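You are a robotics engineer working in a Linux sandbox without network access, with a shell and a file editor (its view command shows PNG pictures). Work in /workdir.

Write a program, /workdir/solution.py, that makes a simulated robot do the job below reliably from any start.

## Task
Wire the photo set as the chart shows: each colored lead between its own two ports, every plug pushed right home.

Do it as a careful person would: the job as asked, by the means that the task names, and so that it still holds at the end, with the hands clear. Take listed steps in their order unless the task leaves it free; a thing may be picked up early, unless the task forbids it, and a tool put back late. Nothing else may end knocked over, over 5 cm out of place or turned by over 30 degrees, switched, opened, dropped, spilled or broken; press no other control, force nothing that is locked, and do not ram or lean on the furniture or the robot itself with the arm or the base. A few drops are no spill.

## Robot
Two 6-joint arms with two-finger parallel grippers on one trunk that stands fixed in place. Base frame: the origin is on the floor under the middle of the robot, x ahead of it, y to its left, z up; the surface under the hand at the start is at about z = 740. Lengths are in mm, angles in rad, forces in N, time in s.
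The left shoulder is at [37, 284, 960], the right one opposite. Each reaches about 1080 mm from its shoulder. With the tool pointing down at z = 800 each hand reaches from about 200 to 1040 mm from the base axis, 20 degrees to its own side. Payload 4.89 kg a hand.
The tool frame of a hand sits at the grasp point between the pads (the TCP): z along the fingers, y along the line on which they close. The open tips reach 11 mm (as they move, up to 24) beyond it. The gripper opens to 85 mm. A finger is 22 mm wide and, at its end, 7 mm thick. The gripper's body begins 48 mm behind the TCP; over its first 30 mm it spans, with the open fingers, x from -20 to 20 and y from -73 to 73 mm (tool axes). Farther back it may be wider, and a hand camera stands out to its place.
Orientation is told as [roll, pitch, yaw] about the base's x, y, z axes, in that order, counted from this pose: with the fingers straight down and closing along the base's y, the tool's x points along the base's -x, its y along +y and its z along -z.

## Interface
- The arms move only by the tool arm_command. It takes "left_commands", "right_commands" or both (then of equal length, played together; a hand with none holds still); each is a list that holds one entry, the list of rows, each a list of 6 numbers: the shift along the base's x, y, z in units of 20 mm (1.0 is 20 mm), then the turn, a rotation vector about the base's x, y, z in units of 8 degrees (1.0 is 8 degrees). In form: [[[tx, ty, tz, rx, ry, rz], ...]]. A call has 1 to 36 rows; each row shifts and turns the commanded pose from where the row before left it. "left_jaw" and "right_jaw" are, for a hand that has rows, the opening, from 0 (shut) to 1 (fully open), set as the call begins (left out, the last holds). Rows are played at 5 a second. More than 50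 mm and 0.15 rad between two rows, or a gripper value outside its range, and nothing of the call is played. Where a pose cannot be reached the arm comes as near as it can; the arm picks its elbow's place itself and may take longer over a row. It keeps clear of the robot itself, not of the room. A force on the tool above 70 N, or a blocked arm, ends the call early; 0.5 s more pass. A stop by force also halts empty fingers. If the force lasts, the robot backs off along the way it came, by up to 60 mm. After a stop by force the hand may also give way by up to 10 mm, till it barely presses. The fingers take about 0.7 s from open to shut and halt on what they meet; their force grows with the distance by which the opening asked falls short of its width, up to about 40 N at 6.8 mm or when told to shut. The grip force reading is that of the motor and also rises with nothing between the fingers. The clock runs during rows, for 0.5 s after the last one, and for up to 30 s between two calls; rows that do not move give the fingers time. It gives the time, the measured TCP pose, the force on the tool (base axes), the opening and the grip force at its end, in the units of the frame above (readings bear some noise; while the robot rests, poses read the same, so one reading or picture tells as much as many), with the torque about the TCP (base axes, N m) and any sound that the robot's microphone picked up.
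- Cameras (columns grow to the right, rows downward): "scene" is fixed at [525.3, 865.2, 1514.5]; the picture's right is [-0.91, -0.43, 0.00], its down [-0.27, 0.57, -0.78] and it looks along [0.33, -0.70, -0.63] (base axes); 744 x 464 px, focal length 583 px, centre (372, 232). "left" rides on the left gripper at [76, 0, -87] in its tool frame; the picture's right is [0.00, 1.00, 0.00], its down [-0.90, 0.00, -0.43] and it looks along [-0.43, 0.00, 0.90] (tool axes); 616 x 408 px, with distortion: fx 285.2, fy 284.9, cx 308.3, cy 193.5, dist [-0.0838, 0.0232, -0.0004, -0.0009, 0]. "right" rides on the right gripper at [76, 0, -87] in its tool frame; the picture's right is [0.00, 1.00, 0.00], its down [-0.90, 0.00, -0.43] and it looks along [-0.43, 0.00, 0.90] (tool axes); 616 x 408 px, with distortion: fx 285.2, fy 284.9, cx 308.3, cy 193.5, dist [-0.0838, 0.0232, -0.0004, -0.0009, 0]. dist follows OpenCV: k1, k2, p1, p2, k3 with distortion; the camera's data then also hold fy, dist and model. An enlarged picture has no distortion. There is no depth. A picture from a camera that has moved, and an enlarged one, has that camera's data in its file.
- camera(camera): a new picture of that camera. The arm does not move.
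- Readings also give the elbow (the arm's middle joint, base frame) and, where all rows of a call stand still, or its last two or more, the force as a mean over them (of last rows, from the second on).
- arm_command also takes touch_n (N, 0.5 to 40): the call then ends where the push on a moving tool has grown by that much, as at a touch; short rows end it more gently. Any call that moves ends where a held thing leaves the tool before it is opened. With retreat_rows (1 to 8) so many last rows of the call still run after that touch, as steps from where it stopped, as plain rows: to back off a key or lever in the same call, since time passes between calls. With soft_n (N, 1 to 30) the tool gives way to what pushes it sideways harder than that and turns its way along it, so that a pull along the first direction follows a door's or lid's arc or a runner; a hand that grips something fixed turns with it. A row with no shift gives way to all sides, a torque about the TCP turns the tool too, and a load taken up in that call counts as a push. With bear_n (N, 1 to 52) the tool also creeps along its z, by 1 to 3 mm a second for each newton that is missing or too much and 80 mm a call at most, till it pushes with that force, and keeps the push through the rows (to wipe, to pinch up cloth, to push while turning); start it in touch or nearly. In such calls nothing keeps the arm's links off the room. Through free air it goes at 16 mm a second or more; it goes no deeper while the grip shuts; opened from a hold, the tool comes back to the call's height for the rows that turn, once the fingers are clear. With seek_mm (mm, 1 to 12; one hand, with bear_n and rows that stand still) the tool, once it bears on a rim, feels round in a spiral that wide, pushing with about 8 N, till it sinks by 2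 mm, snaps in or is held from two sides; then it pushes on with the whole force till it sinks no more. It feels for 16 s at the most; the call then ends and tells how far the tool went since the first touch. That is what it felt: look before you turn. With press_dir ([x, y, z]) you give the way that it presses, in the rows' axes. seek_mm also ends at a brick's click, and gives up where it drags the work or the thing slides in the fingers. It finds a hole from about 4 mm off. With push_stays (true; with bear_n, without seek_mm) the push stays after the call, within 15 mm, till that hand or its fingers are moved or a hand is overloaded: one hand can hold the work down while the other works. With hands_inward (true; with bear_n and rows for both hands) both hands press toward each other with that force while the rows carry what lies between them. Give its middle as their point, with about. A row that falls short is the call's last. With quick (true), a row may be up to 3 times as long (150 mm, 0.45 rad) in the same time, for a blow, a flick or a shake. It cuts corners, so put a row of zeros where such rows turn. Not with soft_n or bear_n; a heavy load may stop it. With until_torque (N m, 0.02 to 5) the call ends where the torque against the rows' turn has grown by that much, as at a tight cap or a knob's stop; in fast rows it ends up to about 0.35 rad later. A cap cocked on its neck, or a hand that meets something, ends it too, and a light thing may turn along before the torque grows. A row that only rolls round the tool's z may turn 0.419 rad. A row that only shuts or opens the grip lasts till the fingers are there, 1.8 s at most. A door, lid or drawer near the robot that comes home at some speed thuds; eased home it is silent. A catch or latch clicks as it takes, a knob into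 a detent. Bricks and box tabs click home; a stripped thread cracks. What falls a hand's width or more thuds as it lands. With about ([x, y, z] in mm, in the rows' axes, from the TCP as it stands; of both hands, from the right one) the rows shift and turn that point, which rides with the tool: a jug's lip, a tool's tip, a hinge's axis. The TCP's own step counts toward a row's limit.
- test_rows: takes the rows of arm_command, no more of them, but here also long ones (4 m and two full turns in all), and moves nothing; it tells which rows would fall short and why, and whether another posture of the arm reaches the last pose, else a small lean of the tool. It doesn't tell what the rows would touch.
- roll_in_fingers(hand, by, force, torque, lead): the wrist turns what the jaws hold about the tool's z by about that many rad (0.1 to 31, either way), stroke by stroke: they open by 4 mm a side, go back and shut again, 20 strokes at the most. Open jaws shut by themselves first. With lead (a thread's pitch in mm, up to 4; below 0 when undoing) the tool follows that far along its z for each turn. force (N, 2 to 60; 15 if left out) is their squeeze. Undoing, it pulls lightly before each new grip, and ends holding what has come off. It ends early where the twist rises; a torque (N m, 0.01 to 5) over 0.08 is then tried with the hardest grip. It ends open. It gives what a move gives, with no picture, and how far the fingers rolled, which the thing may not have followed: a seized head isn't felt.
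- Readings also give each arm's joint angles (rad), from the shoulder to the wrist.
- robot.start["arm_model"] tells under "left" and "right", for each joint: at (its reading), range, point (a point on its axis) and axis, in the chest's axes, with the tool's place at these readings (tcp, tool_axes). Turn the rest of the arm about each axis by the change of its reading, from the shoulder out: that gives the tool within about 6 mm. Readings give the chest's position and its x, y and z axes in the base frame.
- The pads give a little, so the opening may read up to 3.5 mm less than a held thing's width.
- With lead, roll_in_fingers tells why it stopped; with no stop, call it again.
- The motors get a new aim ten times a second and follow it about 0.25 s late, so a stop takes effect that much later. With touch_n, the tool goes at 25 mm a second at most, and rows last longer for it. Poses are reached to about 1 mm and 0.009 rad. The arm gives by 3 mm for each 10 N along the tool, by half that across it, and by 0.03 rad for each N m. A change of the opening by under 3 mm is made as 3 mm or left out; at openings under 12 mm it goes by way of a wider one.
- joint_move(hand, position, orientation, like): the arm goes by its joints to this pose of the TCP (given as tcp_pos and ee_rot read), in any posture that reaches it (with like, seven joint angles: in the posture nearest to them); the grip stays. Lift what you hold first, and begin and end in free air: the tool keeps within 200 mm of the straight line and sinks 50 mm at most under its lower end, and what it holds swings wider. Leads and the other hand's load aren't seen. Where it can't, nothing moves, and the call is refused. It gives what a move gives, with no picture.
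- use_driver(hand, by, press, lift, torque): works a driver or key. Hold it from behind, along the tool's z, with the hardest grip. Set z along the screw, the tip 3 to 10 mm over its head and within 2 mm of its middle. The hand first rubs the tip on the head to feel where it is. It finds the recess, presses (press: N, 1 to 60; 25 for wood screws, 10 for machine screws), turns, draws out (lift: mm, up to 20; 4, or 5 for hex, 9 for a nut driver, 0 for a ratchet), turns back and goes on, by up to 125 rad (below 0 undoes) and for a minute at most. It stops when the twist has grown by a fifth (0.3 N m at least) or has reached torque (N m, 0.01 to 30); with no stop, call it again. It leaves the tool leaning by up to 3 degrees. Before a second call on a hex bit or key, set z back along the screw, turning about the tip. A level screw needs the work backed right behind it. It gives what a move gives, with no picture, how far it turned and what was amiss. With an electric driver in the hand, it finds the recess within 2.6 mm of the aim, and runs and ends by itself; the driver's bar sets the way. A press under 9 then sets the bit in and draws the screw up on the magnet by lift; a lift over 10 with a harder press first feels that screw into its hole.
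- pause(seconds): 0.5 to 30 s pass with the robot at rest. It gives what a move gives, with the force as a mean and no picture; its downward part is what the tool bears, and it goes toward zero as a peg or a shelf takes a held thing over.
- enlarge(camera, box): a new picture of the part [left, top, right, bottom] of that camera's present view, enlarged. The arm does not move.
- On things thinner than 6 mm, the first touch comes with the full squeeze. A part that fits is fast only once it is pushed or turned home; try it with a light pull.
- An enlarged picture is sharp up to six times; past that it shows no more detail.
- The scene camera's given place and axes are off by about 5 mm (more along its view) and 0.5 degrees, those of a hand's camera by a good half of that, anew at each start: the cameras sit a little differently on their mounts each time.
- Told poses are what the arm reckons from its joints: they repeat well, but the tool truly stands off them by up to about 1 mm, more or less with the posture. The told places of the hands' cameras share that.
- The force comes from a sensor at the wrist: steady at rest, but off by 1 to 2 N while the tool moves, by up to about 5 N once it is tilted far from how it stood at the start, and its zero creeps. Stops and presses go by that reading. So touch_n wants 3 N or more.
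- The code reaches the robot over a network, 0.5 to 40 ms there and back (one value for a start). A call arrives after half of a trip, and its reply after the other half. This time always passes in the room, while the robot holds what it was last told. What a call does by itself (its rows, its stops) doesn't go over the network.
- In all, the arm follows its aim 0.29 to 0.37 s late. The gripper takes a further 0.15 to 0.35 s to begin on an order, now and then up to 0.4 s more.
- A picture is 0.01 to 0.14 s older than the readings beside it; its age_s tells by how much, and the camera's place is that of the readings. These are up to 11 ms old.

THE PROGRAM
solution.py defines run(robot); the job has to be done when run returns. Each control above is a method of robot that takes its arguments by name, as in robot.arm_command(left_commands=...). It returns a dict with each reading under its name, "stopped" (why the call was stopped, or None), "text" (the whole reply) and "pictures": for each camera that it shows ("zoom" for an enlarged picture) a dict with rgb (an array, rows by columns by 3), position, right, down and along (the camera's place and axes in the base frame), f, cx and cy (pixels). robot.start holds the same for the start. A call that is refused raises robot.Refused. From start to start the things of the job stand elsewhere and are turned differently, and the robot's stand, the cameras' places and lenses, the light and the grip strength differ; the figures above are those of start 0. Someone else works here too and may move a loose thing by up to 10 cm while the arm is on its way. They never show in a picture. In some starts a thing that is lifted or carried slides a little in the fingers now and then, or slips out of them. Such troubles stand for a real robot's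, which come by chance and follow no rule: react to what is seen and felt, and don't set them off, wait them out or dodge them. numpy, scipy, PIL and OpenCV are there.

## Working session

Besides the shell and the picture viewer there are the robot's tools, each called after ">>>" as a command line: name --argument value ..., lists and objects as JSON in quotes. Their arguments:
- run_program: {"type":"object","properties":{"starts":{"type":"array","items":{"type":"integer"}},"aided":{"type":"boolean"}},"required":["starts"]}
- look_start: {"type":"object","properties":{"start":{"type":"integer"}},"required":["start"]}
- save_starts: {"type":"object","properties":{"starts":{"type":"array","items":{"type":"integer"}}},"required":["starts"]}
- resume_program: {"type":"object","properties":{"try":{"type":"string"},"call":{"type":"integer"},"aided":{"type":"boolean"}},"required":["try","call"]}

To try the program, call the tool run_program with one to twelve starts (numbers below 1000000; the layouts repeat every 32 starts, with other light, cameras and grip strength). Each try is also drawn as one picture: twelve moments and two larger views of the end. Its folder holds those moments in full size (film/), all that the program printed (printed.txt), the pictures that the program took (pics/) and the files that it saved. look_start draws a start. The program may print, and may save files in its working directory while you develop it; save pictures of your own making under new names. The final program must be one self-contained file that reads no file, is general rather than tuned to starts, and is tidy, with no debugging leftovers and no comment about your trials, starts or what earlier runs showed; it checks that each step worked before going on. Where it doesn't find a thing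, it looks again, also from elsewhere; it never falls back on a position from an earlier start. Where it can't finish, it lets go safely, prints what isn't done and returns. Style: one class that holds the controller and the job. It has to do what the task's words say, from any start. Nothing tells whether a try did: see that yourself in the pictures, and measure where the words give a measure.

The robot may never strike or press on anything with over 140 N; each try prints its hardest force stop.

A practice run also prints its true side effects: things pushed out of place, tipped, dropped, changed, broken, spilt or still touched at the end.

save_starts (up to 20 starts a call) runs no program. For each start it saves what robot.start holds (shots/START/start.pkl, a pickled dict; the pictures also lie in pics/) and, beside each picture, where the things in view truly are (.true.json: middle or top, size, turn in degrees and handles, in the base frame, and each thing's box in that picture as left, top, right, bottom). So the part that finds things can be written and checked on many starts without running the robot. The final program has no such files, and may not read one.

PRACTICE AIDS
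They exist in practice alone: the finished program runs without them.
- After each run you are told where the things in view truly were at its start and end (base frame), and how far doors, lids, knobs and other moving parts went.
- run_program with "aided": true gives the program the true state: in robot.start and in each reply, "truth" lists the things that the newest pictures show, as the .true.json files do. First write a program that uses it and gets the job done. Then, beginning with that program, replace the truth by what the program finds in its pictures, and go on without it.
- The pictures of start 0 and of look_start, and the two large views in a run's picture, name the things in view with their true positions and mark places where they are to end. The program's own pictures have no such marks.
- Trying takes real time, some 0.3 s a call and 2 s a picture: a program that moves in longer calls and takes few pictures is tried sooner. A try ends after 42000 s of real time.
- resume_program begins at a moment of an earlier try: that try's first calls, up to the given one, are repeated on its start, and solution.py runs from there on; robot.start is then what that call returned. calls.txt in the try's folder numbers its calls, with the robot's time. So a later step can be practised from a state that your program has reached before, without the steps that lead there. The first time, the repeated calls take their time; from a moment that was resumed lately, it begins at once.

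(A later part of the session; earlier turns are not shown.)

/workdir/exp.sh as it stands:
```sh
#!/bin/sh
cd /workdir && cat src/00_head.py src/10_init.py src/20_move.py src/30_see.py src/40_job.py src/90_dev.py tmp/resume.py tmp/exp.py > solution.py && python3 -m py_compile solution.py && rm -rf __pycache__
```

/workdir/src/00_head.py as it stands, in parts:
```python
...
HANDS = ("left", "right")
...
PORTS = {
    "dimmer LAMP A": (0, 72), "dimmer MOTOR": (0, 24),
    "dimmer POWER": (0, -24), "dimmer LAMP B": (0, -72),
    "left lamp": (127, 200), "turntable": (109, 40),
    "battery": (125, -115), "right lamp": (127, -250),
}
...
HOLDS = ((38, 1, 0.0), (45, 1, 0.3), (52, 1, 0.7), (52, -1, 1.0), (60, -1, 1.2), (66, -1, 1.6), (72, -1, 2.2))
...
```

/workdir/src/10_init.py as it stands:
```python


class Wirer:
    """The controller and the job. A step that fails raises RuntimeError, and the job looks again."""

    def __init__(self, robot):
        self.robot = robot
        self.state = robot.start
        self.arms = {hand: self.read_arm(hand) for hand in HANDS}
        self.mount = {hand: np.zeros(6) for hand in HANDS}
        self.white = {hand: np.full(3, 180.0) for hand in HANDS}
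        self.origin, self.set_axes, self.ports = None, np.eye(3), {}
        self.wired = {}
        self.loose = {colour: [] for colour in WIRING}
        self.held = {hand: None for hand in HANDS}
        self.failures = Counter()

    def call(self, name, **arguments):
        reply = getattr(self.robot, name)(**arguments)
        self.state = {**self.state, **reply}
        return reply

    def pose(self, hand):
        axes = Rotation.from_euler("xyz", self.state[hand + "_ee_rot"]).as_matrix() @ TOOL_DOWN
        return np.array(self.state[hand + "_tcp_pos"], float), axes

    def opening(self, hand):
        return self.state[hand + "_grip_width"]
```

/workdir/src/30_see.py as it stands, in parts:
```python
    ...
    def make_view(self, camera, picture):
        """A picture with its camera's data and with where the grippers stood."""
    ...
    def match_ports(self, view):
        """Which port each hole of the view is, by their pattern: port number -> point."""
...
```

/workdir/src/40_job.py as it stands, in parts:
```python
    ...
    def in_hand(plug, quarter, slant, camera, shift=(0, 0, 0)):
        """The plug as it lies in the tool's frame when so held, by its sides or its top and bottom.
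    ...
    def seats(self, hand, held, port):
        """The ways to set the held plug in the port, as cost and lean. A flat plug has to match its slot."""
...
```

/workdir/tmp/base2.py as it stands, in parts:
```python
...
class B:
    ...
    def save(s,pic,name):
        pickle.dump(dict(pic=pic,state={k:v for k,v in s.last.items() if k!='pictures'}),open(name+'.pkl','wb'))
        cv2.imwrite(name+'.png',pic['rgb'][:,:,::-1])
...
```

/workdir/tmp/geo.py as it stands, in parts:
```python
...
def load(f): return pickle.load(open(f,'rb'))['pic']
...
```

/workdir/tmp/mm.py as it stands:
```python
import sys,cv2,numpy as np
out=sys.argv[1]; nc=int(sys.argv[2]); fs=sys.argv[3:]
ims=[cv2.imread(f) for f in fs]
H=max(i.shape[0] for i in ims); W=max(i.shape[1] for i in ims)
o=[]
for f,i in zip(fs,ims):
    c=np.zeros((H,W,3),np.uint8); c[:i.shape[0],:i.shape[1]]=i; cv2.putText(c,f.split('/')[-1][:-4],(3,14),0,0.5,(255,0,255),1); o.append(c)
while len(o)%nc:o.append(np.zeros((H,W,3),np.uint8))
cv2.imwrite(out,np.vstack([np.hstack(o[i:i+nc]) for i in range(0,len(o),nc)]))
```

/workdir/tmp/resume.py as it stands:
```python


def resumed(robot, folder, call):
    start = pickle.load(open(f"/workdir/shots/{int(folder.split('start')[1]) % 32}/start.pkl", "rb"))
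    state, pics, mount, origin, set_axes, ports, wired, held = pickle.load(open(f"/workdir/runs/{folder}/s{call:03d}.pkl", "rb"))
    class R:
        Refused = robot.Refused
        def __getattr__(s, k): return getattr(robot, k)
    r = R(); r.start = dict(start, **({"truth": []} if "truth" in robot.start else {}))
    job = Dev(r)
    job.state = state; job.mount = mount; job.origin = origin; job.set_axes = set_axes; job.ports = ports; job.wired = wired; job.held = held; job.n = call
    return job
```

```bash
cd /workdir; for d in runs/013_*; do echo == $d; grep -v "close\|grip\|origin" $d/log.txt | cut -c1-210; done
```

```text
== runs/013_start0
[20 t33]   loose red [ -84. -177.    7.] dir 84 tilt [ 0. -0.] (18.0, 13.0) fit 0.96 True
[20 t33]   loose red [-138. -172.    7.] dir 84 tilt [-0.  0.] (18.0, 13.0) fit 0.8 True
[20 t33] plan red battery ('red', 'right', 38, 1) open 36.0 lean 270.0 cost 2.53
[28 t61]   truth hover off(plug axes) [2.14 0.32 0.52] tilt 3 yaw 180.0
[37 t73] press [-0.55 -0.14] ((9.5),3) ((8.5),8) ((7.9),13) ((6.1),18) ((1.7),16) snap ((1.7),23) ((1.6),30)
[47 t92]   loose red [-118. -167.    6.] dir 178 tilt [0. 2.] (18.0, 13.0) fit 0.89 True
[47 t92] plan red dimmer POWER ('red', 'right', 38, 1) open 36.0 lean 270.0 cost 6.67
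[55 t116]   truth hover off(plug axes) [0.53 0.6  0.5 ] tilt 1 yaw -180.0
[64 t128] press [-0.42  0.89] ((9.2),4) ((7.8),8) ((7.2),15) ((5.3),19) ((0.8),17) snap ((0.7),24) ((0.7),33)
[75 t150]   loose green [-53. 175.   6.] dir -97 tilt [-0.  3.] (13.0, 13.0) fit 0.97 True
[75 t150]   loose green [-106.  182.    7.] dir -97 tilt [-0. -2.] (13.0, 13.0) fit 0.89 True
[75 t150] plan green turntable ('green', 'left', 38, 1) open 31.0 lean 180.0 cost 0.58
[83 t177]   truth hover off(plug axes) [-0.38 -0.29  0.1 ] tilt 1 yaw 91.0
[93 t190] press [-0.76  0.14] ((8.7),1) ((7.1),4) ((5.8),9) ((4.8),13) ((3.8),17) ((-0.7),17) snap ((-0.9),22) ((-1.1),28)
[103 t208]   loose green [-101.  170.    6.] dir -164 tilt [0. 2.] (13.0, 13.0) fit 0.91 True
[103 t208] plan green dimmer MOTOR ('green', 'left', 38, 1) open 31.0 lean 180.0 cost 6.11
[111 t232]   truth hover off(plug axes) [ 2.36 -0.01 -0.46] tilt 10 yaw 90.0
[121 t246] press [-0.3   0.61] ((9.5),4) ((7.8),7) ((7.3),14) ((6.6),18) ((5.5),23) ((1.7),24) snap ((1.2),29) ((1.0),37)
[132 t267]   loose blue [   5. -228.    7.] dir 88 tilt [-0. -5.] (13.0, 13.0) fit 0.95 True
[132 t267]   loose blue [  60. -229.    7.] dir 88 tilt [ 0. -4.] (13.0, 13.0) fit 0.95 True
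[132 t267] plan blue right lamp ('blue', 'right', 38, 1) open 31.0 lean 120.0 cost 1.22
[140 t287]   truth hover off(plug axes) [1.   0.4  0.63] tilt 1 yaw 30.0
[150 t301] press [-0.56  0.26] ((9.4),2) ((7.9),6) ((6.4),10) ((5.1),15) ((4.3),19) ((0.3),20) snap ((0.3),26) ((0.1),32)
[160 t320]   loose blue [  62. -228.    7.] dir 120 tilt [-0. -5.] (13.0, 13.0) fit 0.93 True
[160 t320] shift ('blue', 'right', 105, 1) 31.0 0.83
[166 t332] lay down [ -63.78 -193.42   28.53] 0.54
[178 t359]   loose blue [ -57. -201.    6.] dir 138 tilt [ 0. -1.] (13.0, 13.0) fit 0.94 True
[178 t359] plan blue dimmer LAMP B ('blue', 'right', 38, 1) open 31.0 lean 180.0 cost 6.3
[186 t379]   truth hover off(plug axes) [ 1.4  -0.01  0.08] tilt 1 yaw 90.0
[195 t392] press [-0.46  1.02] ((9.4),4) ((8.2),7) ((6.5),12) ((5.4),17) ((1.2),16) snap ((1.1),23) ((0.9),30)
[206 t412]   loose yellow [-11. 173.   7.] dir -97 tilt [-0.  2.] (13.0, 13.0) fit 0.98 True
[206 t412]   loose yellow [ 43. 165.   6.] dir -97 tilt [-0.  1.] (13.0, 13.0) fit 0.97 True
[206 t412] plan yellow left lamp ('yellow', 'left', 38, 1) open 31.0 lean 240.0 cost 1.16
[214 t433]   truth hover off(plug axes) [-0.07  0.58 -0.04] tilt 1 yaw 150.0
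[223 t445] press [0.18 0.41] ((8.5),1) ((6.8),5) ((5.1),9) ((4.2),13) ((-0.3),13) snap ((-0.6),18) ((-0.7),25)
[233 t464]   loose yellow [ 45. 165.   7.] dir -124 tilt [-1.  1.] (13.0, 13.0) fit 0.96 True
[233 t464] plan yellow dimmer LAMP A ('yellow', 'left', 66, -1) open 31.0 lean 180.0 cost 9.09
[241 t487]   truth hover off(plug axes) [1.5  0.13 1.17] tilt 1 yaw 90.0
[249 t498] press [0.15 0.81] ((9.2),2) ((6.9),6) ((5.1),10) ((1.6),9) snap ((1.3),17) ((1.3),25)
[254 t512] end cpu 28.95
== runs/013_start1
[20 t32]   loose red [ -89. -229.    7.] dir 70 tilt [0. 0.] (18.0, 13.0) fit 0.94 True
[20 t32]   loose red [-140. -211.    7.] dir 70 tilt [-0.  1.] (18.0, 13.0) fit 0.76 True
[20 t32] plan red battery ('red', 'right', 38, 1) open 36.0 lean 270.0 cost 2.43
[28 t60]   truth hover off(plug axes) [2.16 0.26 0.04] tilt 1 yaw 179.0
[37 t71] press [-0.53  0.07] ((9.6),3) ((8.8),8) ((7.7),15) ((6.1),17) ((1.3),16) snap ((1.2),24) ((1.2),30)
[47 t90]   loose red [-119. -203.    6.] dir 175 tilt [0. 1.] (18.0, 13.0) fit 0.82 True
[47 t90] plan red dimmer POWER ('red', 'right', 38, 1) open 36.0 lean 270.0 cost 6.66
[55 t114]   truth hover off(plug axes) [ 1.16 -0.42  0.64] tilt 1 yaw 180.0
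[63 t124] press [-0.75  0.05] ((9.5),4) ((9.5),10) ((6.4),13) ((2.1),11) snap ((0.9),17) ((0.9),24)
[74 t147]   loose green [ 40. 204.   6.] dir -88 tilt [0. 4.] (13.0, 13.0) fit 0.95 True
[74 t147]   loose green [-14. 202.   6.] dir -87 tilt [-0.  4.] (13.0, 13.0) fit 0.94 True
[74 t147] plan green turntable ('green', 'left', 38, 1) open 31.0 lean 180.0 cost 0.65
[82 t172]   truth hover off(plug axes) [-0.35 -0.03  1.33] tilt 2 yaw 90.0
[91 t183] press [-0.25  0.58] ((8.4),1) ((6.1),4) ((4.5),8) ((3.4),12) ((-0.7),11) snap ((-0.8),17) ((-0.7),23)
[101 t200]   loose green [-25. 198.   6.] dir -150 tilt [0. 3.] (13.0, 13.0) fit 0.93 True
[101 t200] plan green dimmer MOTOR ('green', 'left', 45, 1) open 31.0 lean 180.0 cost 6.67
[109 t223]   truth hover off(plug axes) [1.23 0.05 0.88] tilt 0 yaw 90.0
[117 t233] press [-0.48 -0.28] ((9.5),3) ((7.9),6) ((6.3),12) ((5.4),16) ((1.1),15) snap ((1.0),23)
[128 t253]   loose blue [   8. -201.    6.] dir 80 tilt [ 0. -6.] (13.0, 13.0) fit 0.94 True
[128 t253]   loose blue [  61. -209.    6.] dir 81 tilt [ 0. -6.] (13.0, 13.0) fit 0.93 True
[128 t253] plan blue right lamp ('blue', 'right', 38, 1) open 31.0 lean 120.0 cost 1.28
[136 t273]   truth hover off(plug axes) [ 2.2  -0.04  0.02] tilt 0 yaw 29.0
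[145 t284] press [-0.42  0.43] ((9.8),3) ((8.2),7) ((6.8),12) ((6.4),16) ((1.3),16) snap ((1.2),22) ((1.2),29)
[155 t302]   loose blue [  63. -209.    6.] dir 111 tilt [ 0. -7.] (13.0, 13.0) fit 0.92 True
[155 t302] plan blue dimmer LAMP B ('blue', 'right', 72, -1) open 31.0 lean 270.0 cost 11.42
[163 t325]   truth hover off(plug axes) [ 1.2  -0.06 -0.56] tilt 0 yaw 180.0
[171 t335] press [-0.59 -0.88] ((9.2),3) ((7.5),7) ((6.0),12) ((5.0),18) ((0.7),17) snap ((0.3),26)
[176 t346]   call None None stopped in row 7 (right hand): the force on the tool passed its limit at 102 N (the readin
[176 t346] TROUBLE yellow the right hand did not arrive: stopped in row 7 (right hand): the force on the tool passed its limit at 102 N (the readings are from after the stop); the commanded pose is now the meas
[177 t347]   call None None stopped in row 4 (right hand): the force on the tool passed its limit at 96 N (the reading
[177 t347] TROUBLE yellow the right hand did not arrive: stopped in row 4 (right hand): the force on the tool passed its limit at 96 N (the readings are from after the stop); the commanded pose is now the measu
[178 t350] TROUBLE yellow the right hand did not arrive: it fell short
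[184 t359]   loose yellow [94. 88.  7.] dir 0 tilt [2. 1.] (13.0, 13.0) fit 0.93 True
[184 t359]   loose yellow [122. 139.   6.] dir 13 tilt [1. 0.] (13.0, 13.0) fit 0.79 True
[184 t359] plan yellow left lamp ('yellow', 'left', 45, 1) open 20.0 lean 90.0 cost 5.43
[188 t372]   call 5 None stopped in row 7 (left hand): the force on the tool changed by as much as was asked; the c
[188 t372] touch [-0.31  0.14  4.17]
[193 t386]   truth hover off(plug axes) [-2.51 -0.34 -4.9 ] tilt 0 yaw 89.0
[202 t397] press [0.12 7.83] ((8.6),0) ((6.1),4) ((6.0),12) ((5.9),18) ((5.0),23) ((1.5),24) ((-1.1),25)
[203 t399] TROUBLE yellow the plug did not go into left lamp
[204 t399]   truth lost off(plug axes) [-8.71  0.13 -4.55] tilt 23 yaw 90.0
[205 t401] lay down [-48.99 206.43  27.25] 2.6
[208 t413]   call 5 None stopped in row 5 (left hand): the force on the tool changed by as much as was asked; the c
[212 t422] end cpu 22.79
== runs/013_start2
[20 t33]   loose red [ -88. -212.    7.] dir 88 tilt [ 0. -0.] (18.0, 13.0) fit 0.93 True
[20 t33]   loose red [-142. -211.    7.] dir 88 tilt [-0.  1.] (18.0, 13.0) fit 0.73 True
[20 t33] plan red dimmer POWER ('red', 'right', 38, 1) open 36.0 lean 270.0 cost 7.23
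[28 t62]   truth hover off(plug axes) [1.28 0.09 0.16] tilt 1 yaw 179.0
[38 t75] press [-1.42 -0.67] ((9.4),3) ((9.2),10) ((6.8),13) ((5.3),16) ((5.1),23) ((0.3),22) snap ((0.3),28) ((0.2),35)
[48 t95]   loose red [  5. -18.  40.] dir -116 tilt [26.  9.] (18.0, 13.0) fit 0.78 False
[48 t95] shift ('red', 'left', 78, 1) 36.0 2.51
[51 t104] TROUBLE red the plug has moved
[58 t118]   loose red [-137. -196.    7.] dir -152 tilt [-0.  0.] (18.0, 13.0) fit 0.75 True
[58 t118] shift ('red', 'left', 78, -1) 36.0 0.07
[65 t139] lay down [ -96.75 -198.12   28.26] 0.85
[78 t168]   loose red [-105. -203.    7.] dir -120 tilt [-0. -1.] (18.0, 13.0) fit 0.86 True
[78 t168] shift ('red', 'right', 78, 1) 36.0 0.07
[84 t184] lay down [ -98.13 -196.75   28.26] 0.97
[97 t208]   loose green [-70. 223.   7.] dir -64 tilt [1. 1.] (13.0, 13.0) fit 0.96 True
[97 t208]   loose green [-21. 246.   6.] dir -65 tilt [1. 2.] (13.0, 13.0) fit 0.93 True
[97 t208] plan green turntable ('green', 'left', 38, 1) open 31.0 lean 240.0 cost 0.71
[105 t236]   truth hover off(plug axes) [-0.47 -0.33  0.79] tilt 1 yaw 150.0
[114 t248] press [-1.7   0.02] ((8.3),1) ((6.0),4) ((4.3),7) ((2.7),11) ((-1.3),11) snap ((-1.3),18) ((-1.4),24)
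[124 t266]   loose green [-74. 202.   6.] dir -167 tilt [0. 0.] (13.0, 13.0) fit 0.95 True
[124 t266] plan green dimmer MOTOR ('green', 'left', 52, 1) open 31.0 lean 180.0 cost 6.92
[132 t290]   truth hover off(plug axes) [2.18 0.3  0.26] tilt 0 yaw 90.0
[141 t302] press [-1.16 -0.17] ((10.3),4) ((8.9),10) ((7.3),14) ((6.2),19) ((1.9),18) snap ((1.9),26) ((1.9),32)
[152 t323]   loose blue [  -3. -199.    7.] dir 78 tilt [ 0. -6.] (13.0, 13.0) fit 0.95 True
[152 t323]   loose blue [  49. -247.    7.] dir 72 tilt [ 0. -5.] (13.0, 13.0) fit 0.95 True
[152 t323] plan blue right lamp ('blue', 'right', 38, 1) open 31.0 lean 150.0 cost 0.54
[160 t343]   truth hover off(plug axes) [1.53 0.34 0.53] tilt 0 yaw 59.0
[170 t357] press [-0.96 -0.44] ((9.6),2) ((7.8),7) ((6.5),10) ((6.2),14) ((3.6),16) ((1.1),19) snap ((1.0),24) ((1.0),31)
[180 t374]   loose blue [   3. -196.    7.] dir 118 tilt [ 0. -6.] (13.0, 13.0) fit 0.94 True
[180 t374] plan blue dimmer LAMP B ('blue', 'right', 38, 1) open 31.0 lean 180.0 cost 6.44
[188 t395]   truth hover off(plug axes) [ 2.01 -0.08  0.18] tilt 1 yaw 90.0
[197 t407] press [-1.41 -0.21] ((9.9),5) ((8.5),8) ((6.9),12) ((5.7),16) ((2.3),16) snap ((1.6),23) ((1.5),27)
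[208 t429]   loose yellow [  6. 170.   7.] dir -100 tilt [-0.  1.] (13.0, 13.0) fit 0.97 True
[208 t429]   loose yellow [ 59. 160.   6.] dir -100 tilt [-1.  3.] (13.0, 13.0) fit 0.6 True
[208 t429] plan yellow left lamp ('yellow', 'left', 38, 1) open 31.0 lean 240.0 cost 1.14
[216 t448]   truth hover off(plug axes) [ 1.06  0.37 -0.54] tilt 1 yaw 150.0
[225 t460] press [-1.83 -0.32] ((9.7),3) ((9.6),9) ((5.6),10) ((5.0),15) ((1.0),15) snap ((0.6),21) ((0.6),25)
[241 t489]   loose yellow [ 61. 160.   6.] dir -114 tilt [1. 0.] (13.0, 13.0) fit 0.71 True
[241 t489] shift ('yellow', 'left', 90, 1) 31.0 0.34
[247 t502] lay down [-60.5  199.13  26.5 ] 0.62
[249 t510]   call 5 None stopped in row 1 (left hand): the force on the tool changed by as much as was asked; the c
[252 t518]   call 10 None stopped in row 2 (left hand): the force on the tool changed by as much as was asked; the c
[252 t518] retreat stopped in row 2 (left hand): the force on the tool changed by as much as was asked; the commanded pose now lies on the row's line, as far along as the tool got
[253 t522]   call None None stopped in row 10 (left hand): the force on the tool passed its limit at 78 N (the reading
[254 t524]   call None None stopped in row 8 (left hand): the force on the tool passed its limit at 78 N (the readings
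[255 t528]   call None pop 
[261 t534]   loose yellow [-55. 214.   7.] dir -161 tilt [-0. -2.] (13.0, 13.0) fit 0.93 True
[261 t534] plan yellow dimmer LAMP A ('yellow', 'left', 52, 1) open 31.0 lean 180.0 cost 7.41
[269 t555]   truth hover off(plug axes) [1.67 0.78 0.45] tilt 1 yaw 89.0
[278 t567] press [-1.38 -0.21] ((9.4),4) ((8.3),8) ((6.8),13) ((5.7),19) ((1.6),17) snap ((1.7),25) ((1.4),31)
[283 t579] end cpu 34.28
== runs/013_start3
[20 t34]   loose red [ -22. -181.    6.] dir 116 tilt [ 0. -2.] (18.0, 13.0) fit 0.97 True
[20 t34]   loose red [ -71. -205.    6.] dir 116 tilt [-0. -2.] (18.0, 13.0) fit 0.97 True
[20 t34] plan red battery ('red', 'right', 38, 1) open 36.0 lean 270.0 cost 3.04
[28 t58]   truth hover off(plug axes) [0.98 0.37 1.14] tilt 1 yaw 179.0
[37 t70] press [ 0.16 -0.13] ((8.9),2) ((7.2),5) ((5.9),10) ((3.3),12) ((0.6),14) snap ((0.5),21) ((0.2),28)
[47 t89]   loose red [ -69. -201.    6.] dir 158 tilt [0. 1.] (18.0, 13.0) fit 0.98 True
[47 t89] plan red dimmer POWER ('red', 'right', 45, 1) open 36.0 lean 270.0 cost 7.08
[55 t113]   truth hover off(plug axes) [0.39 0.32 1.14] tilt 0 yaw 180.0
[63 t124] press [0.63 0.33] ((8.9),2) ((7.4),6) ((5.8),10) ((2.6),11) ((0.3),14) snap ((0.2),24)
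[74 t146]   loose green [-134.   99.    6.] dir -62 tilt [-0. -4.] (13.0, 13.0) fit 0.94 True
[74 t146]   loose green [-87. 125.   6.] dir -61 tilt [ 1. -0.] (13.0, 13.0) fit 0.93 True
[74 t146] plan green turntable ('green', 'left', 38, 1) open 31.0 lean 180.0 cost 0.83
[82 t173]   truth hover off(plug axes) [ 2.55 -0.09  0.24] tilt 1 yaw 90.0
[92 t187] press [ 1.34 -1.62] ((9.7),3) ((8.8),8) ((7.6),14) ((6.6),18) ((3.5),18) ((1.6),21) snap ((1.6),27) ((1.6),33)
[102 t204]   loose green [-122.   89.    6.] dir -154 tilt [0. 4.] (13.0, 13.0) fit 0.93 True
[102 t204] plan green dimmer MOTOR ('green', 'left', 45, 1) open 31.0 lean 180.0 cost 6.48
[110 t224]   truth hover off(plug axes) [ 1.   -0.73  0.24] tilt 1 yaw 90.0
[120 t238] press [ 1.17 -1.15] ((9.2),3) ((7.6),7) ((5.7),10) ((5.1),16) ((4.2),22) ((-0.1),22) snap ((-0.2),29) ((-0.2),36)
[131 t259]   loose blue [  72. -177.    6.] dir 117 tilt [ 0. -5.] (13.0, 13.0) fit 0.95 True
[131 t259]   loose blue [  34. -205.    6.] dir 131 tilt [ 0. -4.] (13.0, 13.0) fit 0.94 True
[131 t259] plan blue right lamp ('blue', 'right', 52, 1) open 31.0 lean 120.0 cost 0.73
[139 t277]   truth hover off(plug axes) [1.03 0.51 0.48] tilt 3 yaw 30.0
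[148 t289] press [-0.27 -0.54] ((9.0),1) ((7.3),6) ((6.0),10) ((2.9),12) ((0.8),15) snap ((0.6),22) ((0.4),29)
[158 t308]   loose blue [  34. -205.    6.] dir 130 tilt [ 0. -4.] (13.0, 13.0) fit 0.94 True
[158 t308] plan blue dimmer LAMP B ('blue', 'right', 60, -1) open 31.0 lean 240.0 cost 7.97
[167 t335]   truth hover off(plug axes) [ 1.92 -0.28  1.05] tilt 1 yaw 151.0
[174 t344] press [0.49 0.38] ((9.0),2) ((7.0),6) ((4.1),8) ((1.5),12) snap ((1.4),21)
[185 t367]   loose yellow [ 57. 212.   7.] dir -102 tilt [-1. -1.] (13.0, 13.0) fit 0.96 True
[185 t367]   loose yellow [  4. 226.   7.] dir -102 tilt [-1. -2.] (13.0, 13.0) fit 0.95 True
[185 t367] plan yellow left lamp ('yellow', 'left', 38, 1) open 31.0 lean 240.0 cost 1.12
[193 t388]   truth hover off(plug axes) [ 1.32 -0.33 -0.98] tilt 0 yaw 150.0
[202 t400] press [ 1.64 -1.98] ((9.4),3) ((7.2),6) ((5.8),10) ((2.4),11) ((0.7),15) snap ((0.6),21) ((0.5),28)
[212 t419]   loose yellow [ 62. 209.   7.] dir -145 tilt [-1.  1.] (13.0, 13.0) fit 0.93 True
[212 t419] shift ('yellow', 'left', 105, 1) 31.0 0.83
[218 t431] lay down [-66.59 196.24  28.53] 0.74
[230 t457]   loose yellow [-61. 200.   7.] dir -153 tilt [-0.  0.] (13.0, 13.0) fit 0.96 True
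[230 t457] plan yellow dimmer LAMP A ('yellow', 'left', 38, 1) open 31.0 lean 180.0 cost 6.19
[238 t478]   truth hover off(plug axes) [-0.33 -0.72 -0.25] tilt 3 yaw 90.0
[248 t491] press [ 0.81 -0.94] ((8.4),0) ((6.8),4) ((5.3),9) ((4.5),15) ((1.1),16) ((-0.3),19) snap ((-0.4),26) ((-0.5),32)
[253 t503] end cpu 25.57
== runs/013_start4
[20 t32]   loose red [-88. -94.   6.] dir 94 tilt [1. 0.] (18.0, 13.0) fit 0.95 True
[20 t32]   loose red [-143.  -97.    6.] dir 94 tilt [1. 1.] (18.0, 13.0) fit 0.81 True
[20 t32] plan red battery ('red', 'right', 38, 1) open 36.0 lean 270.0 cost 2.58
[28 t59]   truth hover off(plug axes) [1.46 0.42 0.64] tilt 1 yaw 180.0
[36 t70] press [ 0.03 -1.15] ((9.6),3) ((8.2),8) ((6.6),11) ((1.8),10) snap ((1.6),17) ((1.3),23)
[46 t89]   loose red [-129.  -96.    6.] dir 160 tilt [ 1. -3.] (18.0, 13.0) fit 0.84 True
[46 t89] plan red dimmer POWER ('red', 'right', 38, 1) open 36.0 lean 270.0 cost 6.77
[54 t109]   truth hover off(plug axes) [ 1.05 -0.07 -0.16] tilt 0 yaw 179.0
[62 t119] press [ 0.36 -0.5 ] ((9.2),3) ((7.6),8) ((6.2),12) ((1.2),12) snap ((1.1),18) ((1.1),26)
[73 t141]   loose green [-90. 204.   7.] dir -94 tilt [-0. -2.] (13.0, 13.0) fit 0.98 True
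[73 t141]   loose green [-37. 199.   7.] dir -94 tilt [-0.  2.] (13.0, 13.0) fit 0.97 True
[73 t141] plan green turntable ('green', 'left', 38, 1) open 31.0 lean 180.0 cost 0.6
[81 t167]   truth hover off(plug axes) [ 2.72  0.56 -0.49] tilt 4 yaw 90.0
[90 t179] press [-0.12 -1.11] ((10.0),2) ((8.5),7) ((7.3),11) ((6.0),14) ((2.2),14) snap ((2.2),22) ((1.9),27)
[100 t196]   loose green [-87. 192.   6.] dir -167 tilt [1. 1.] (13.0, 13.0) fit 0.97 True
[100 t196] plan green dimmer MOTOR ('green', 'left', 38, 1) open 31.0 lean 180.0 cost 6.25
[108 t219]   truth hover off(plug axes) [0.16 0.31 0.24] tilt 4 yaw 90.0
[117 t231] press [ 0.48 -0.92] ((8.9),2) ((5.8),5) ((4.6),10) ((1.5),10) ((0.0),15) snap ((-0.2),21) ((-0.3),28)
[128 t252]   loose blue [   4. -203.    6.] dir 93 tilt [ 0. -7.] (13.0, 13.0) fit 0.95 True
[128 t252]   loose blue [  67. -138.    6.] dir 88 tilt [-1. -5.] (13.0, 13.0) fit 0.92 True
[128 t252] plan blue right lamp ('blue', 'right', 38, 1) open 31.0 lean 120.0 cost 1.19
[136 t272]   truth hover off(plug axes) [ 0.86 -0.47  0.37] tilt 0 yaw 30.0
[145 t284] press [-0.56 -1.07] ((9.1),1) ((7.6),5) ((6.0),10) ((5.0),14) ((1.0),15) snap ((1.0),21) ((1.0),27)
[155 t302]   loose blue [  67. -138.    6.] dir 88 tilt [-0. -5.] (13.0, 13.0) fit 0.92 True
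[155 t302] plan blue dimmer LAMP B ('blue', 'right', 38, 1) open 24.0 lean 180.0 cost 9.52
[159 t311]   call 5 None stopped in row 7 (right hand): the force on the tool changed by as much as was asked; the 
[159 t311] touch [-0.24 -0.31  1.68]
[164 t322]   truth hover off(plug axes) [-0.66 -0.25 -1.79] tilt 0 yaw 90.0
[174 t335] press [-1.29 -1.19] ((8.0),0) ((7.2),6) ((4.3),7) ((3.8),14) ((2.8),18) ((-1.4),18) snap ((-1.5),24) ((-1.9),31)
[185 t358]   loose yellow [ 24. 175.   7.] dir -115 tilt [-1. -0.] (13.0, 13.0) fit 0.96 True
[185 t358]   loose yellow [ 72. 152.   6.] dir -115 tilt [-0.  1.] (13.0, 13.0) fit 0.6 True
[185 t358] plan yellow left lamp ('yellow', 'left', 45, 1) open 31.0 lean 240.0 cost 1.57
[193 t376]   truth hover off(plug axes) [ 1.93  0.65 -0.82] tilt 1 yaw 150.0
[202 t388] press [ 0.53 -1.47] ((10.3),4) ((9.0),7) ((7.4),12) ((6.7),18) ((2.2),16) snap ((2.0),22) ((2.0),29)
[218 t417]   loose yellow [ 73. 152.   7.] dir -116 tilt [ 0. -0.] (13.0, 13.0) fit 0.77 True
[218 t417] plan yellow dimmer LAMP A ('yellow', 'left', 72, -1) open 31.0 lean 90.0 cost 10.69
[226 t440]   truth hover off(plug axes) [ 2.24 -0.02  0.2 ] tilt 0 yaw 0.0
[233 t450] press [ 0.58 -1.2 ] ((10.0),4) ((7.9),8) ((6.3),13) ((2.1),14) snap ((2.1),25)
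[238 t462] end cpu 21.2
== runs/013_start5
[20 t33]   loose red [ -81. -218.    7.] dir 79 tilt [ 0. -1.] (18.0, 13.0) fit 0.95 True
[20 t33]   loose red [-134. -207.    7.] dir 78 tilt [0. 2.] (18.0, 13.0) fit 0.82 True
[20 t33] plan red battery ('red', 'right', 38, 1) open 36.0 lean 270.0 cost 2.49
[28 t60]   truth hover off(plug axes) [ 1.33 -0.76  1.41] tilt 1 yaw 180.0
[36 t71] press [-0.1   0.87] ((9.6),2) ((8.3),7) ((7.8),13) ((6.0),16) ((1.3),14) snap ((1.1),23)
[46 t90]   loose red [-108. -197.    6.] dir -179 tilt [0. 1.] (18.0, 13.0) fit 0.91 True
[46 t90] plan red dimmer POWER ('red', 'right', 38, 1) open 36.0 lean 270.0 cost 6.77
[54 t114]   truth hover off(plug axes) [ 0.87 -0.59  0.26] tilt 0 yaw 179.0
[62 t125] press [-0.57  0.33] ((9.1),2) ((7.2),6) ((5.6),11) ((1.1),11) snap ((0.5),18) ((0.3),25)
[73 t146]   loose green [-89. 199.   6.] dir -70 tilt [0. 0.] (13.0, 13.0) fit 0.92 True
[73 t146]   loose green [-140.  181.    6.] dir -70 tilt [ 0. -2.] (13.0, 13.0) fit 0.85 True
[73 t146] plan green turntable ('green', 'left', 38, 1) open 31.0 lean 180.0 cost 0.77
[81 t175]   truth hover off(plug axes) [ 0.56 -0.76  0.23] tilt 1 yaw 91.0
[91 t188] press [-0.65 -0.6 ] ((9.8),1) ((8.2),6) ((6.4),9) ((5.7),14) ((5.1),19) ((0.4),18) snap ((0.3),26) ((0.1),31)
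[101 t206]   loose green [-134.  170.    6.] dir -144 tilt [ 0. -1.] (13.0, 13.0) fit 0.86 True
[101 t206] plan green dimmer MOTOR ('green', 'left', 38, 1) open 31.0 lean 180.0 cost 6.25
[109 t229]   truth hover off(plug axes) [ 3.6  -0.69  0.38] tilt 0 yaw 90.0
[117 t240] press [-1.04 -0.59] ((9.8),3) ((8.0),7) ((5.9),8) ((2.8),10) snap ((2.7),18) ((2.6),24)
[128 t261]   loose blue [  23. -199.    6.] dir 80 tilt [ 0. -5.] (13.0, 13.0) fit 0.95 True
[128 t261]   loose blue [  76. -209.    6.] dir 80 tilt [-0. -4.] (13.0, 13.0) fit 0.94 True
[128 t261] plan blue right lamp ('blue', 'right', 38, 1) open 31.0 lean 120.0 cost 1.28
[136 t281]   truth hover off(plug axes) [1.09 0.67 1.67] tilt 0 yaw 30.0
[144 t292] press [ 0.01 -0.87] ((8.9),3) ((6.6),6) ((5.5),10) ((1.7),9) snap ((0.5),14) ((0.5),20)
[154 t310]   loose blue [  78. -208.    6.] dir 101 tilt [-0. -5.] (13.0, 13.0) fit 0.95 True
[154 t310] shift ('blue', 'right', 120, -1) 31.0 1.47
[160 t326] lay down [ -60.   -185.53   28.78] 0.66
[172 t354]   loose blue [ -53. -202.    6.] dir 138 tilt [ 1. -2.] (13.0, 13.0) fit 0.94 True
[172 t354] plan blue dimmer LAMP B ('blue', 'right', 38, 1) open 31.0 lean 180.0 cost 6.29
[180 t374]   truth hover off(plug axes) [1.83 0.06 1.88] tilt 1 yaw 90.0
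[188 t385] press [0.51 0.44] ((9.2),3) ((7.1),6) ((5.3),11) ((1.8),11) snap ((1.4),17) ((1.4),24)
[199 t406]   loose yellow [ 37. 212.   7.] dir -92 tilt [0. 1.] (13.0, 13.0) fit 0.95 True
[199 t406]   loose yellow [-16. 215.   7.] dir -92 tilt [-0.  1.] (13.0, 13.0) fit 0.95 True
[199 t406] plan yellow left lamp ('yellow', 'left', 38, 1) open 31.0 lean 240.0 cost 0.19
[207 t424]   truth hover off(plug axes) [ 2.6  -0.5  -0.41] tilt 1 yaw 150.0
[215 t435] press [-0.29 -0.24] ((9.2),3) ((7.6),7) ((6.0),10) ((2.1),11) snap ((2.1),18) ((1.9),24)
[225 t454]   loose yellow [-12. 210.   7.] dir -123 tilt [-1. -2.] (13.0, 13.0) fit 0.94 True
[225 t454] plan yellow dimmer LAMP A ('yellow', 'left', 38, 1) open 31.0 lean 180.0 cost 6.4
[233 t474]   truth hover off(plug axes) [ 2.83 -0.43  0.62] tilt 0 yaw 90.0
[242 t486] press [-0.43 -0.67] ((10.2),4) ((9.1),9) ((7.6),13) ((6.6),17) ((2.4),16) snap ((2.4),23) ((2.4),30)
[247 t497] end cpu 22.72
```

```bash
cd /workdir && ls runs/013_start1/film runs/013_start2/film | tr '\n' ' '; cat > tmp/exp.py <<'E'
def shot(j, name, P, half):
    p = j.robot.start["pictures"]["scene"]
    v = np.array(P) - p["position"]; u = p["cx"] + p["f"] * (v @ p["right"]) / (v @ p["along"]); w = p["cy"] + p["f"] * (v @ p["down"]) / (v @ p["along"])
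    r = j.robot.enlarge(camera="scene", box=[int(x) for x in (max(0, u - half * 1.5), max(0, w - half), min(744, u + half * 1.5), min(464, w + half))])
    cv2.imwrite(name + ".png", r["pictures"]["zoom"]["rgb"][:, :, ::-1])
def run(robot):
    j = resumed(robot, "013_start1", 163)
    shot(j, "a", (790, -100, 830), 90)
    for c in HANDS: cv2.imwrite(c + ".png", robot.camera(camera=c)["pictures"][c]["rgb"][:, :, ::-1])
E
./exp.sh
```

```text
runs/013_start1/film: 00_0s.png 01_19s.png 02_47s.png 03_71s.png 04_96s.png 05_120s.png 06_157s.png 07_193s.png 08_249s.png 09_292s.png 10_368s.png 11_422s.png  runs/013_start2/film: 00_0s.png 01_26s.png 02_62s.png 03_88s.png 04_113s.png 05_147s.png 06_187s.png 07_250s.png 08_313s.png 09_389s.png 10_482s.png 11_579s.png 
```

>>> resume_program --try "013_start1" --call 176

```text
start 1: the program ran to its end; ended at 346 s after 3 calls; force stops 1, the hardest at 102 N; side effects: set blue lead is still touched; picture: runs/014_start1/film.png
truly, at the start (base frame, mm): yellow lead middle [826.0, 288.0, 743.0]; yellow plug middle [829.0, 172.0, 746.0], turned 168.0 degrees; yellow plug middle [881.0, 160.0, 746.0], turned 171.0 degrees; green lead middle [796.0, 361.0, 742.0]; green plug middle [774.0, 226.0, 746.0], turned -177.0 degrees; green plug middle [828.0, 229.0, 747.0], turned -178.0 degrees; red lead middle [630.0, -310.0, 742.0]; red plug middle [649.0, -176.0, 746.0], turned -20.0 degrees; red plug middle [700.0, -194.0, 746.0], turned -20.0 degrees; blue lead middle [802.0, -302.0, 742.0]; blue plug middle [796.0, -166.0, 746.0], turned -9.0 degrees; blue plug middle [850.0, -174.0, 746.0], turned -9.0 degrees
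truly, at the end (base frame, mm): yellow lead middle [792.0, 124.0, 791.0]; yellow plug middle [888.0, 118.0, 746.0], turned 38.0 degrees; yellow plug middle [917.0, 170.0, 746.0], turned -113.0 degrees; green lead middle [860.0, 131.0, 797.0]; green plug middle [788.0, 54.0, 784.0], turned 91.0 degrees; green plug middle [897.0, 70.0, 784.0], turned 90.0 degrees; red lead middle [879.0, -74.0, 795.0]; red plug middle [788.0, 6.0, 785.0], turned -180.0 degrees; red plug middle [913.0, -85.0, 785.0], turned 179.0 degrees; blue lead middle [799.0, -200.0, 855.0]; blue plug middle [914.0, -221.0, 785.0], turned 28.0 degrees; blue plug middle [788.0, -44.0, 785.0], turned 179.0 degrees; sample mug middle [1033.0, 52.0, 830.0], turned -70.0 degrees
```

```bash
cd /workdir && d=$(ls -d runs/* | tail -1); python3 tmp/mm.py tmp/v.png 3 $d/a.png $d/right.png runs/013_start1/pics/163_right.png runs/013_start2/pics/23[7-9]_left.png runs/013_start2/pics/243_left.png runs/013_start2/pics/257_left.png; ls runs/013_start2/pics | grep png | tail -14 | tr '\n' ' '
```

```text
248_left.png 254_left.png 270_left.png 272_left.png 274_left.png 277_left.png 279_left.png 281_left.png 283_left.png 298_left.png 300_left.png 302_left.png 305_left.png 311_left.png [ WARN:0@0.020] global loadsave.cpp:275 findDecoder imread_('runs/013_start1/pics/163_right.png'): can't open/read file: check file path/integrity
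[ WARN:0@0.020] global loadsave.cpp:275 findDecoder imread_('runs/013_start2/pics/23[7-9]_left.png'): can't open/read file: check file path/integrity
[ WARN:0@0.028] global loadsave.cpp:275 findDecoder imread_('runs/013_start2/pics/257_left.png'): can't open/read file: check file path/integrity
Traceback (most recent call last):
  File "/workdir/tmp/mm.py", line 4, in <module>
    H=max(i.shape[0] for i in ims); W=max(i.shape[1] for i in ims)
  File "/workdir/tmp/mm.py", line 4, in <genexpr>
    H=max(i.shape[0] for i in ims); W=max(i.shape[1] for i in ims)
          ^^^^^^^
AttributeError: 'NoneType' object has no attribute 'shape'
```

View /workdir/tmp/v.png

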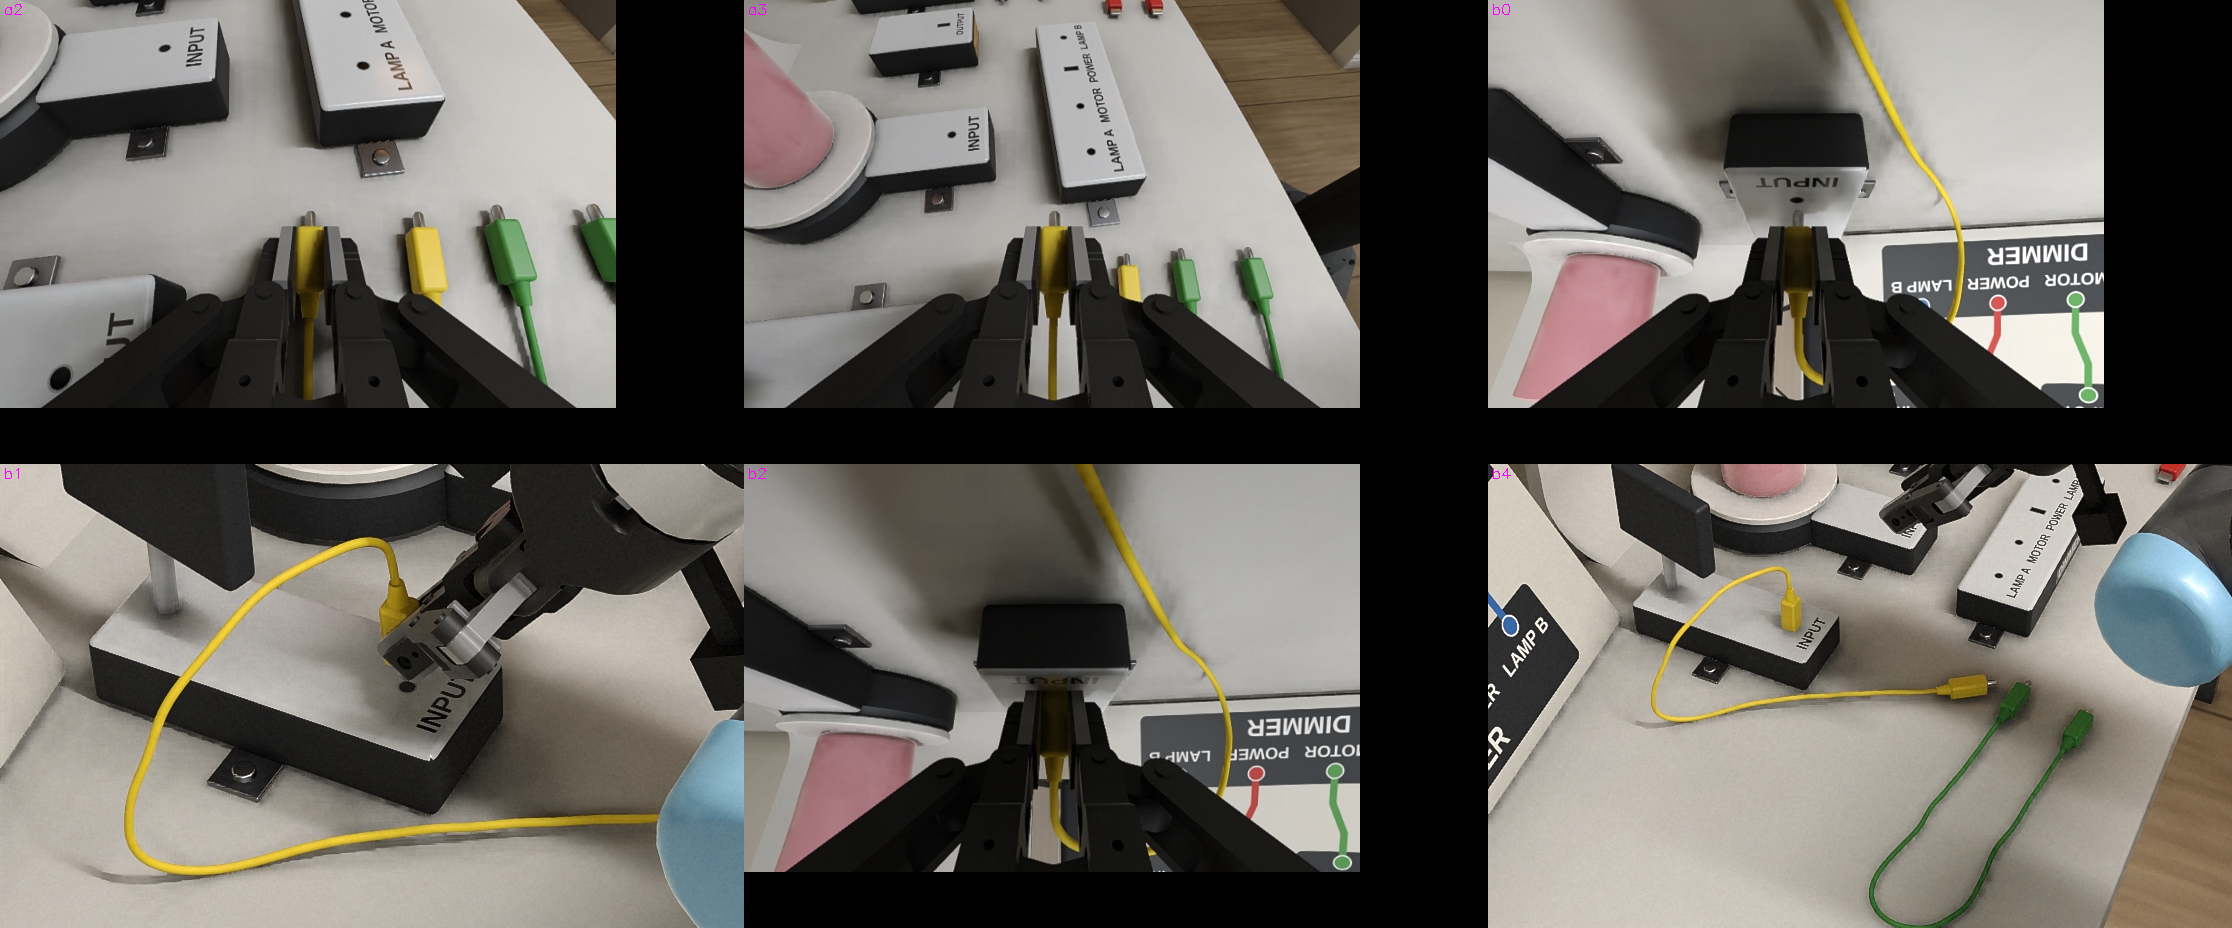

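```bash
cd /workdir && cat > tmp/pic.py <<'E'
import sys,glob,os
def pic(run,n):
    S=sorted(int(os.path.basename(f)[1:-4]) for f in glob.glob(f'/workdir/runs/{run}/s[0-9]*.pkl'))
    P=sorted(f for f in glob.glob(f'/workdir/runs/{run}/pics/*.png') if not os.path.basename(f).startswith('000_'))
    k=max(i for i,s in enumerate(S) if s<=n)
    return P[k]
if __name__=='__main__': print(*[pic(sys.argv[1],int(n)) for n in sys.argv[2:]])
E
d=runs/014_start1; python3 tmp/mm.py tmp/v.png 3 $d/a.png $d/right.png $(python3 tmp/pic.py 013_start1 163) $(python3 tmp/pic.py 013_start2 240 243 260)
```

```text
(no output)
```

View /workdir/tmp/v.png

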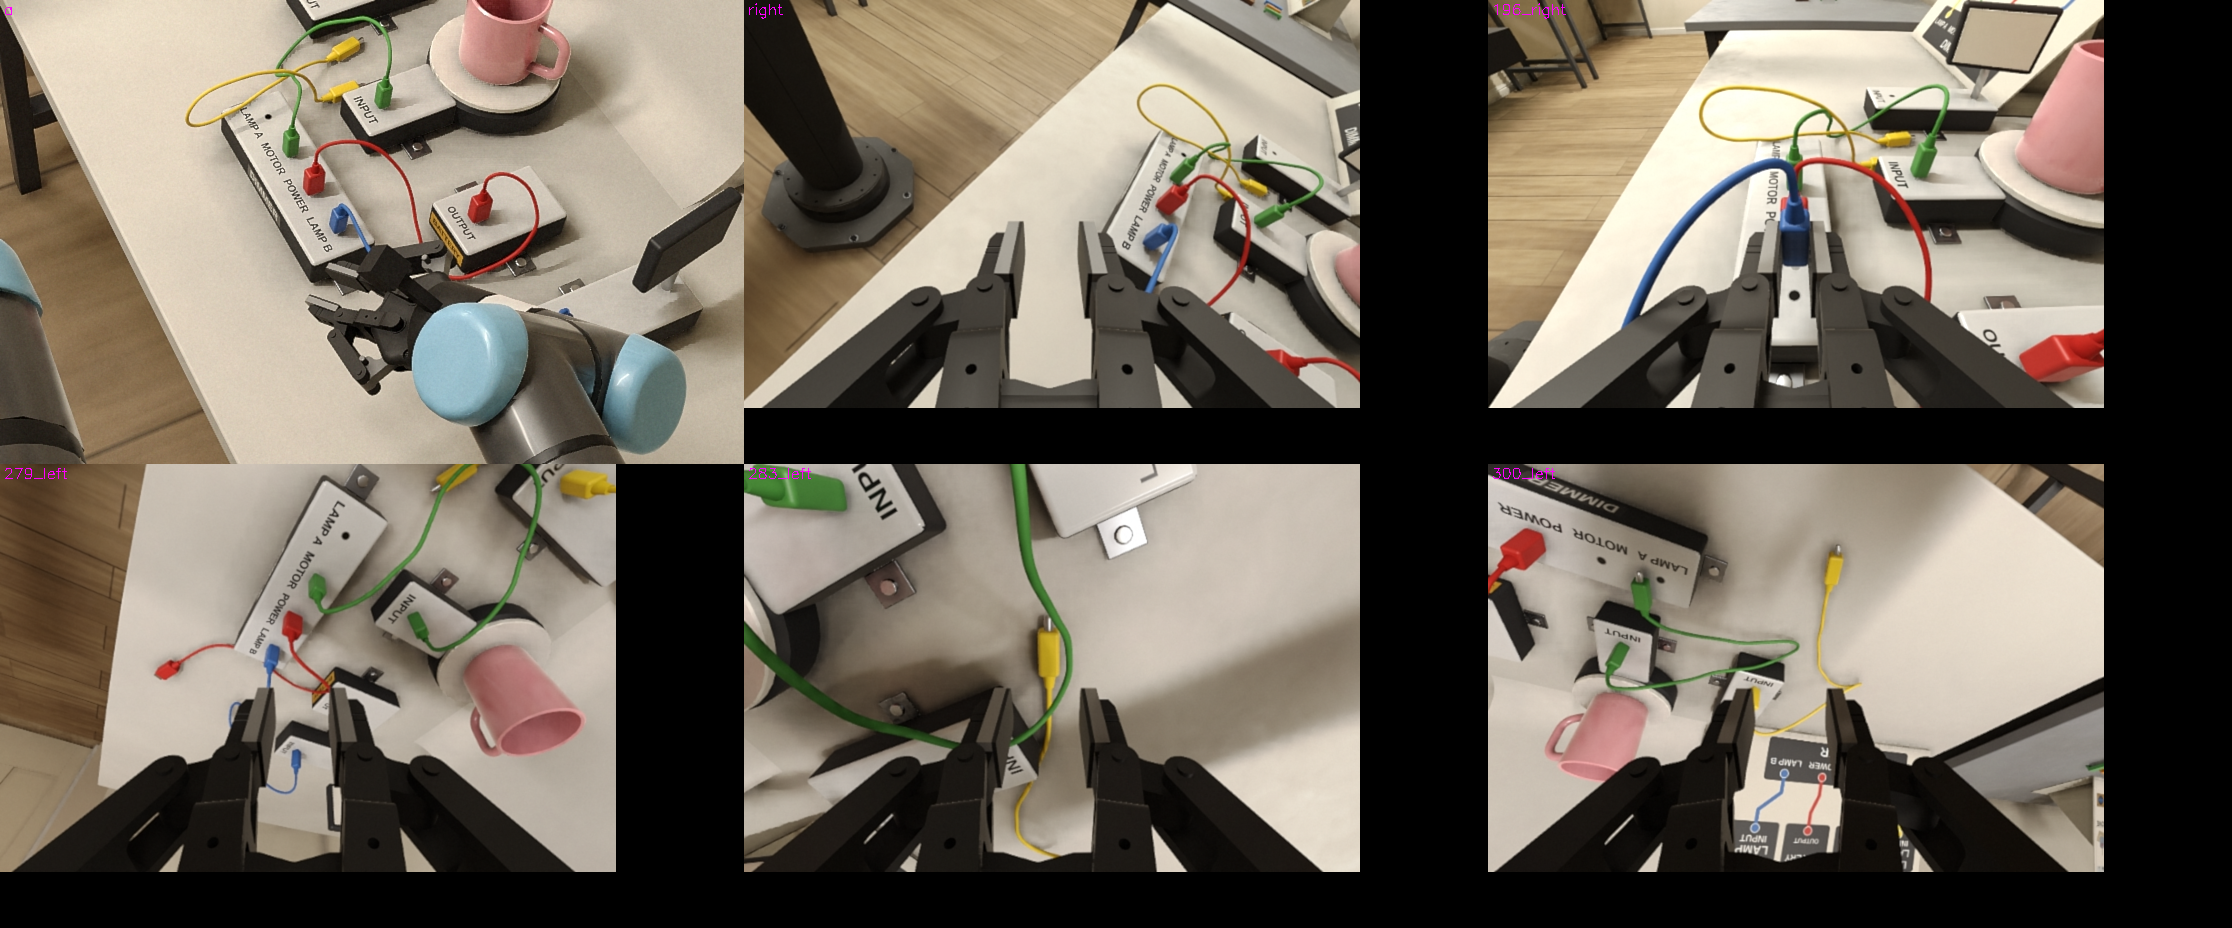

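```bash
cd /workdir/tmp && cat > torig.py <<'E'
import pickle,types,json
src=''.join(open('../src/'+f).read() for f in('00_head.py','10_init.py','20_move.py','30_see.py','40_job.py'))
exec(src); np.set_printoptions(precision=0,suppress=True,linewidth=170)
O=[]
for n in range(32):
    r=types.SimpleNamespace(start=pickle.load(open(f'../shots/{n}/start.pkl','rb'))); w=Wirer(r); ys=[]; P=np.array(list(PORTS.values())); w.mount['scene']=np.zeros(6)
    for c in (*HANDS,'scene'):
        f=w.match_ports(w.make_view(c,r.start['pictures'][c]))
        ys+=[p[:2]-P[k] for k,p in f.items()]
    o=np.median(ys,axis=0); o=(np.round((o-(788,29.5))/50)*50+(788,29.5)); O.append(o)
    w.origin=np.r_[o,740]; w.ports={k:w.origin+(x,y,34.5) for k,(x,y) in PORTS.items()}
    ok=[(h[0],sl*cam,round(np.degrees(l)),round(c,1)) for h in HANDS for sl,cam,_ in HOLDS for c,l in w.seats(h,w.in_hand(SimpleNamespace(colour='red',size=(18.,13.)),0,sl,cam),'battery')]
    if not any((o==p).all() for p in O[:-1]): print(n,o,ok)
print([(n,int(o[0]),int(o[1])) for n,o in enumerate(O) if tuple(o)!=(788,29.5)])
np.save('origins.npy',O)
E
python3 torig.py
```

```text
0 [788. -20.] [('r', 38, 270, np.float64(1.3))]
1 [788.  30.] [('r', 38, 270, np.float64(1.3))]
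2 [838. 130.] []
11 [788. -70.] [('r', 38, 270, np.float64(1.3))]
12 [788.  80.] [('r', 38, 270, np.float64(1.3))]
24 [788. 130.] [('r', 38, 270, np.float64(1.6))]
[(0, 788, -20), (2, 838, 129), (5, 788, -20), (8, 788, -20), (10, 788, -20), (11, 788, -70), (12, 788, 79), (22, 788, 79), (23, 788, -20), (24, 788, 129), (25, 788, 79), (26, 788, -70), (31, 788, 129)]
```

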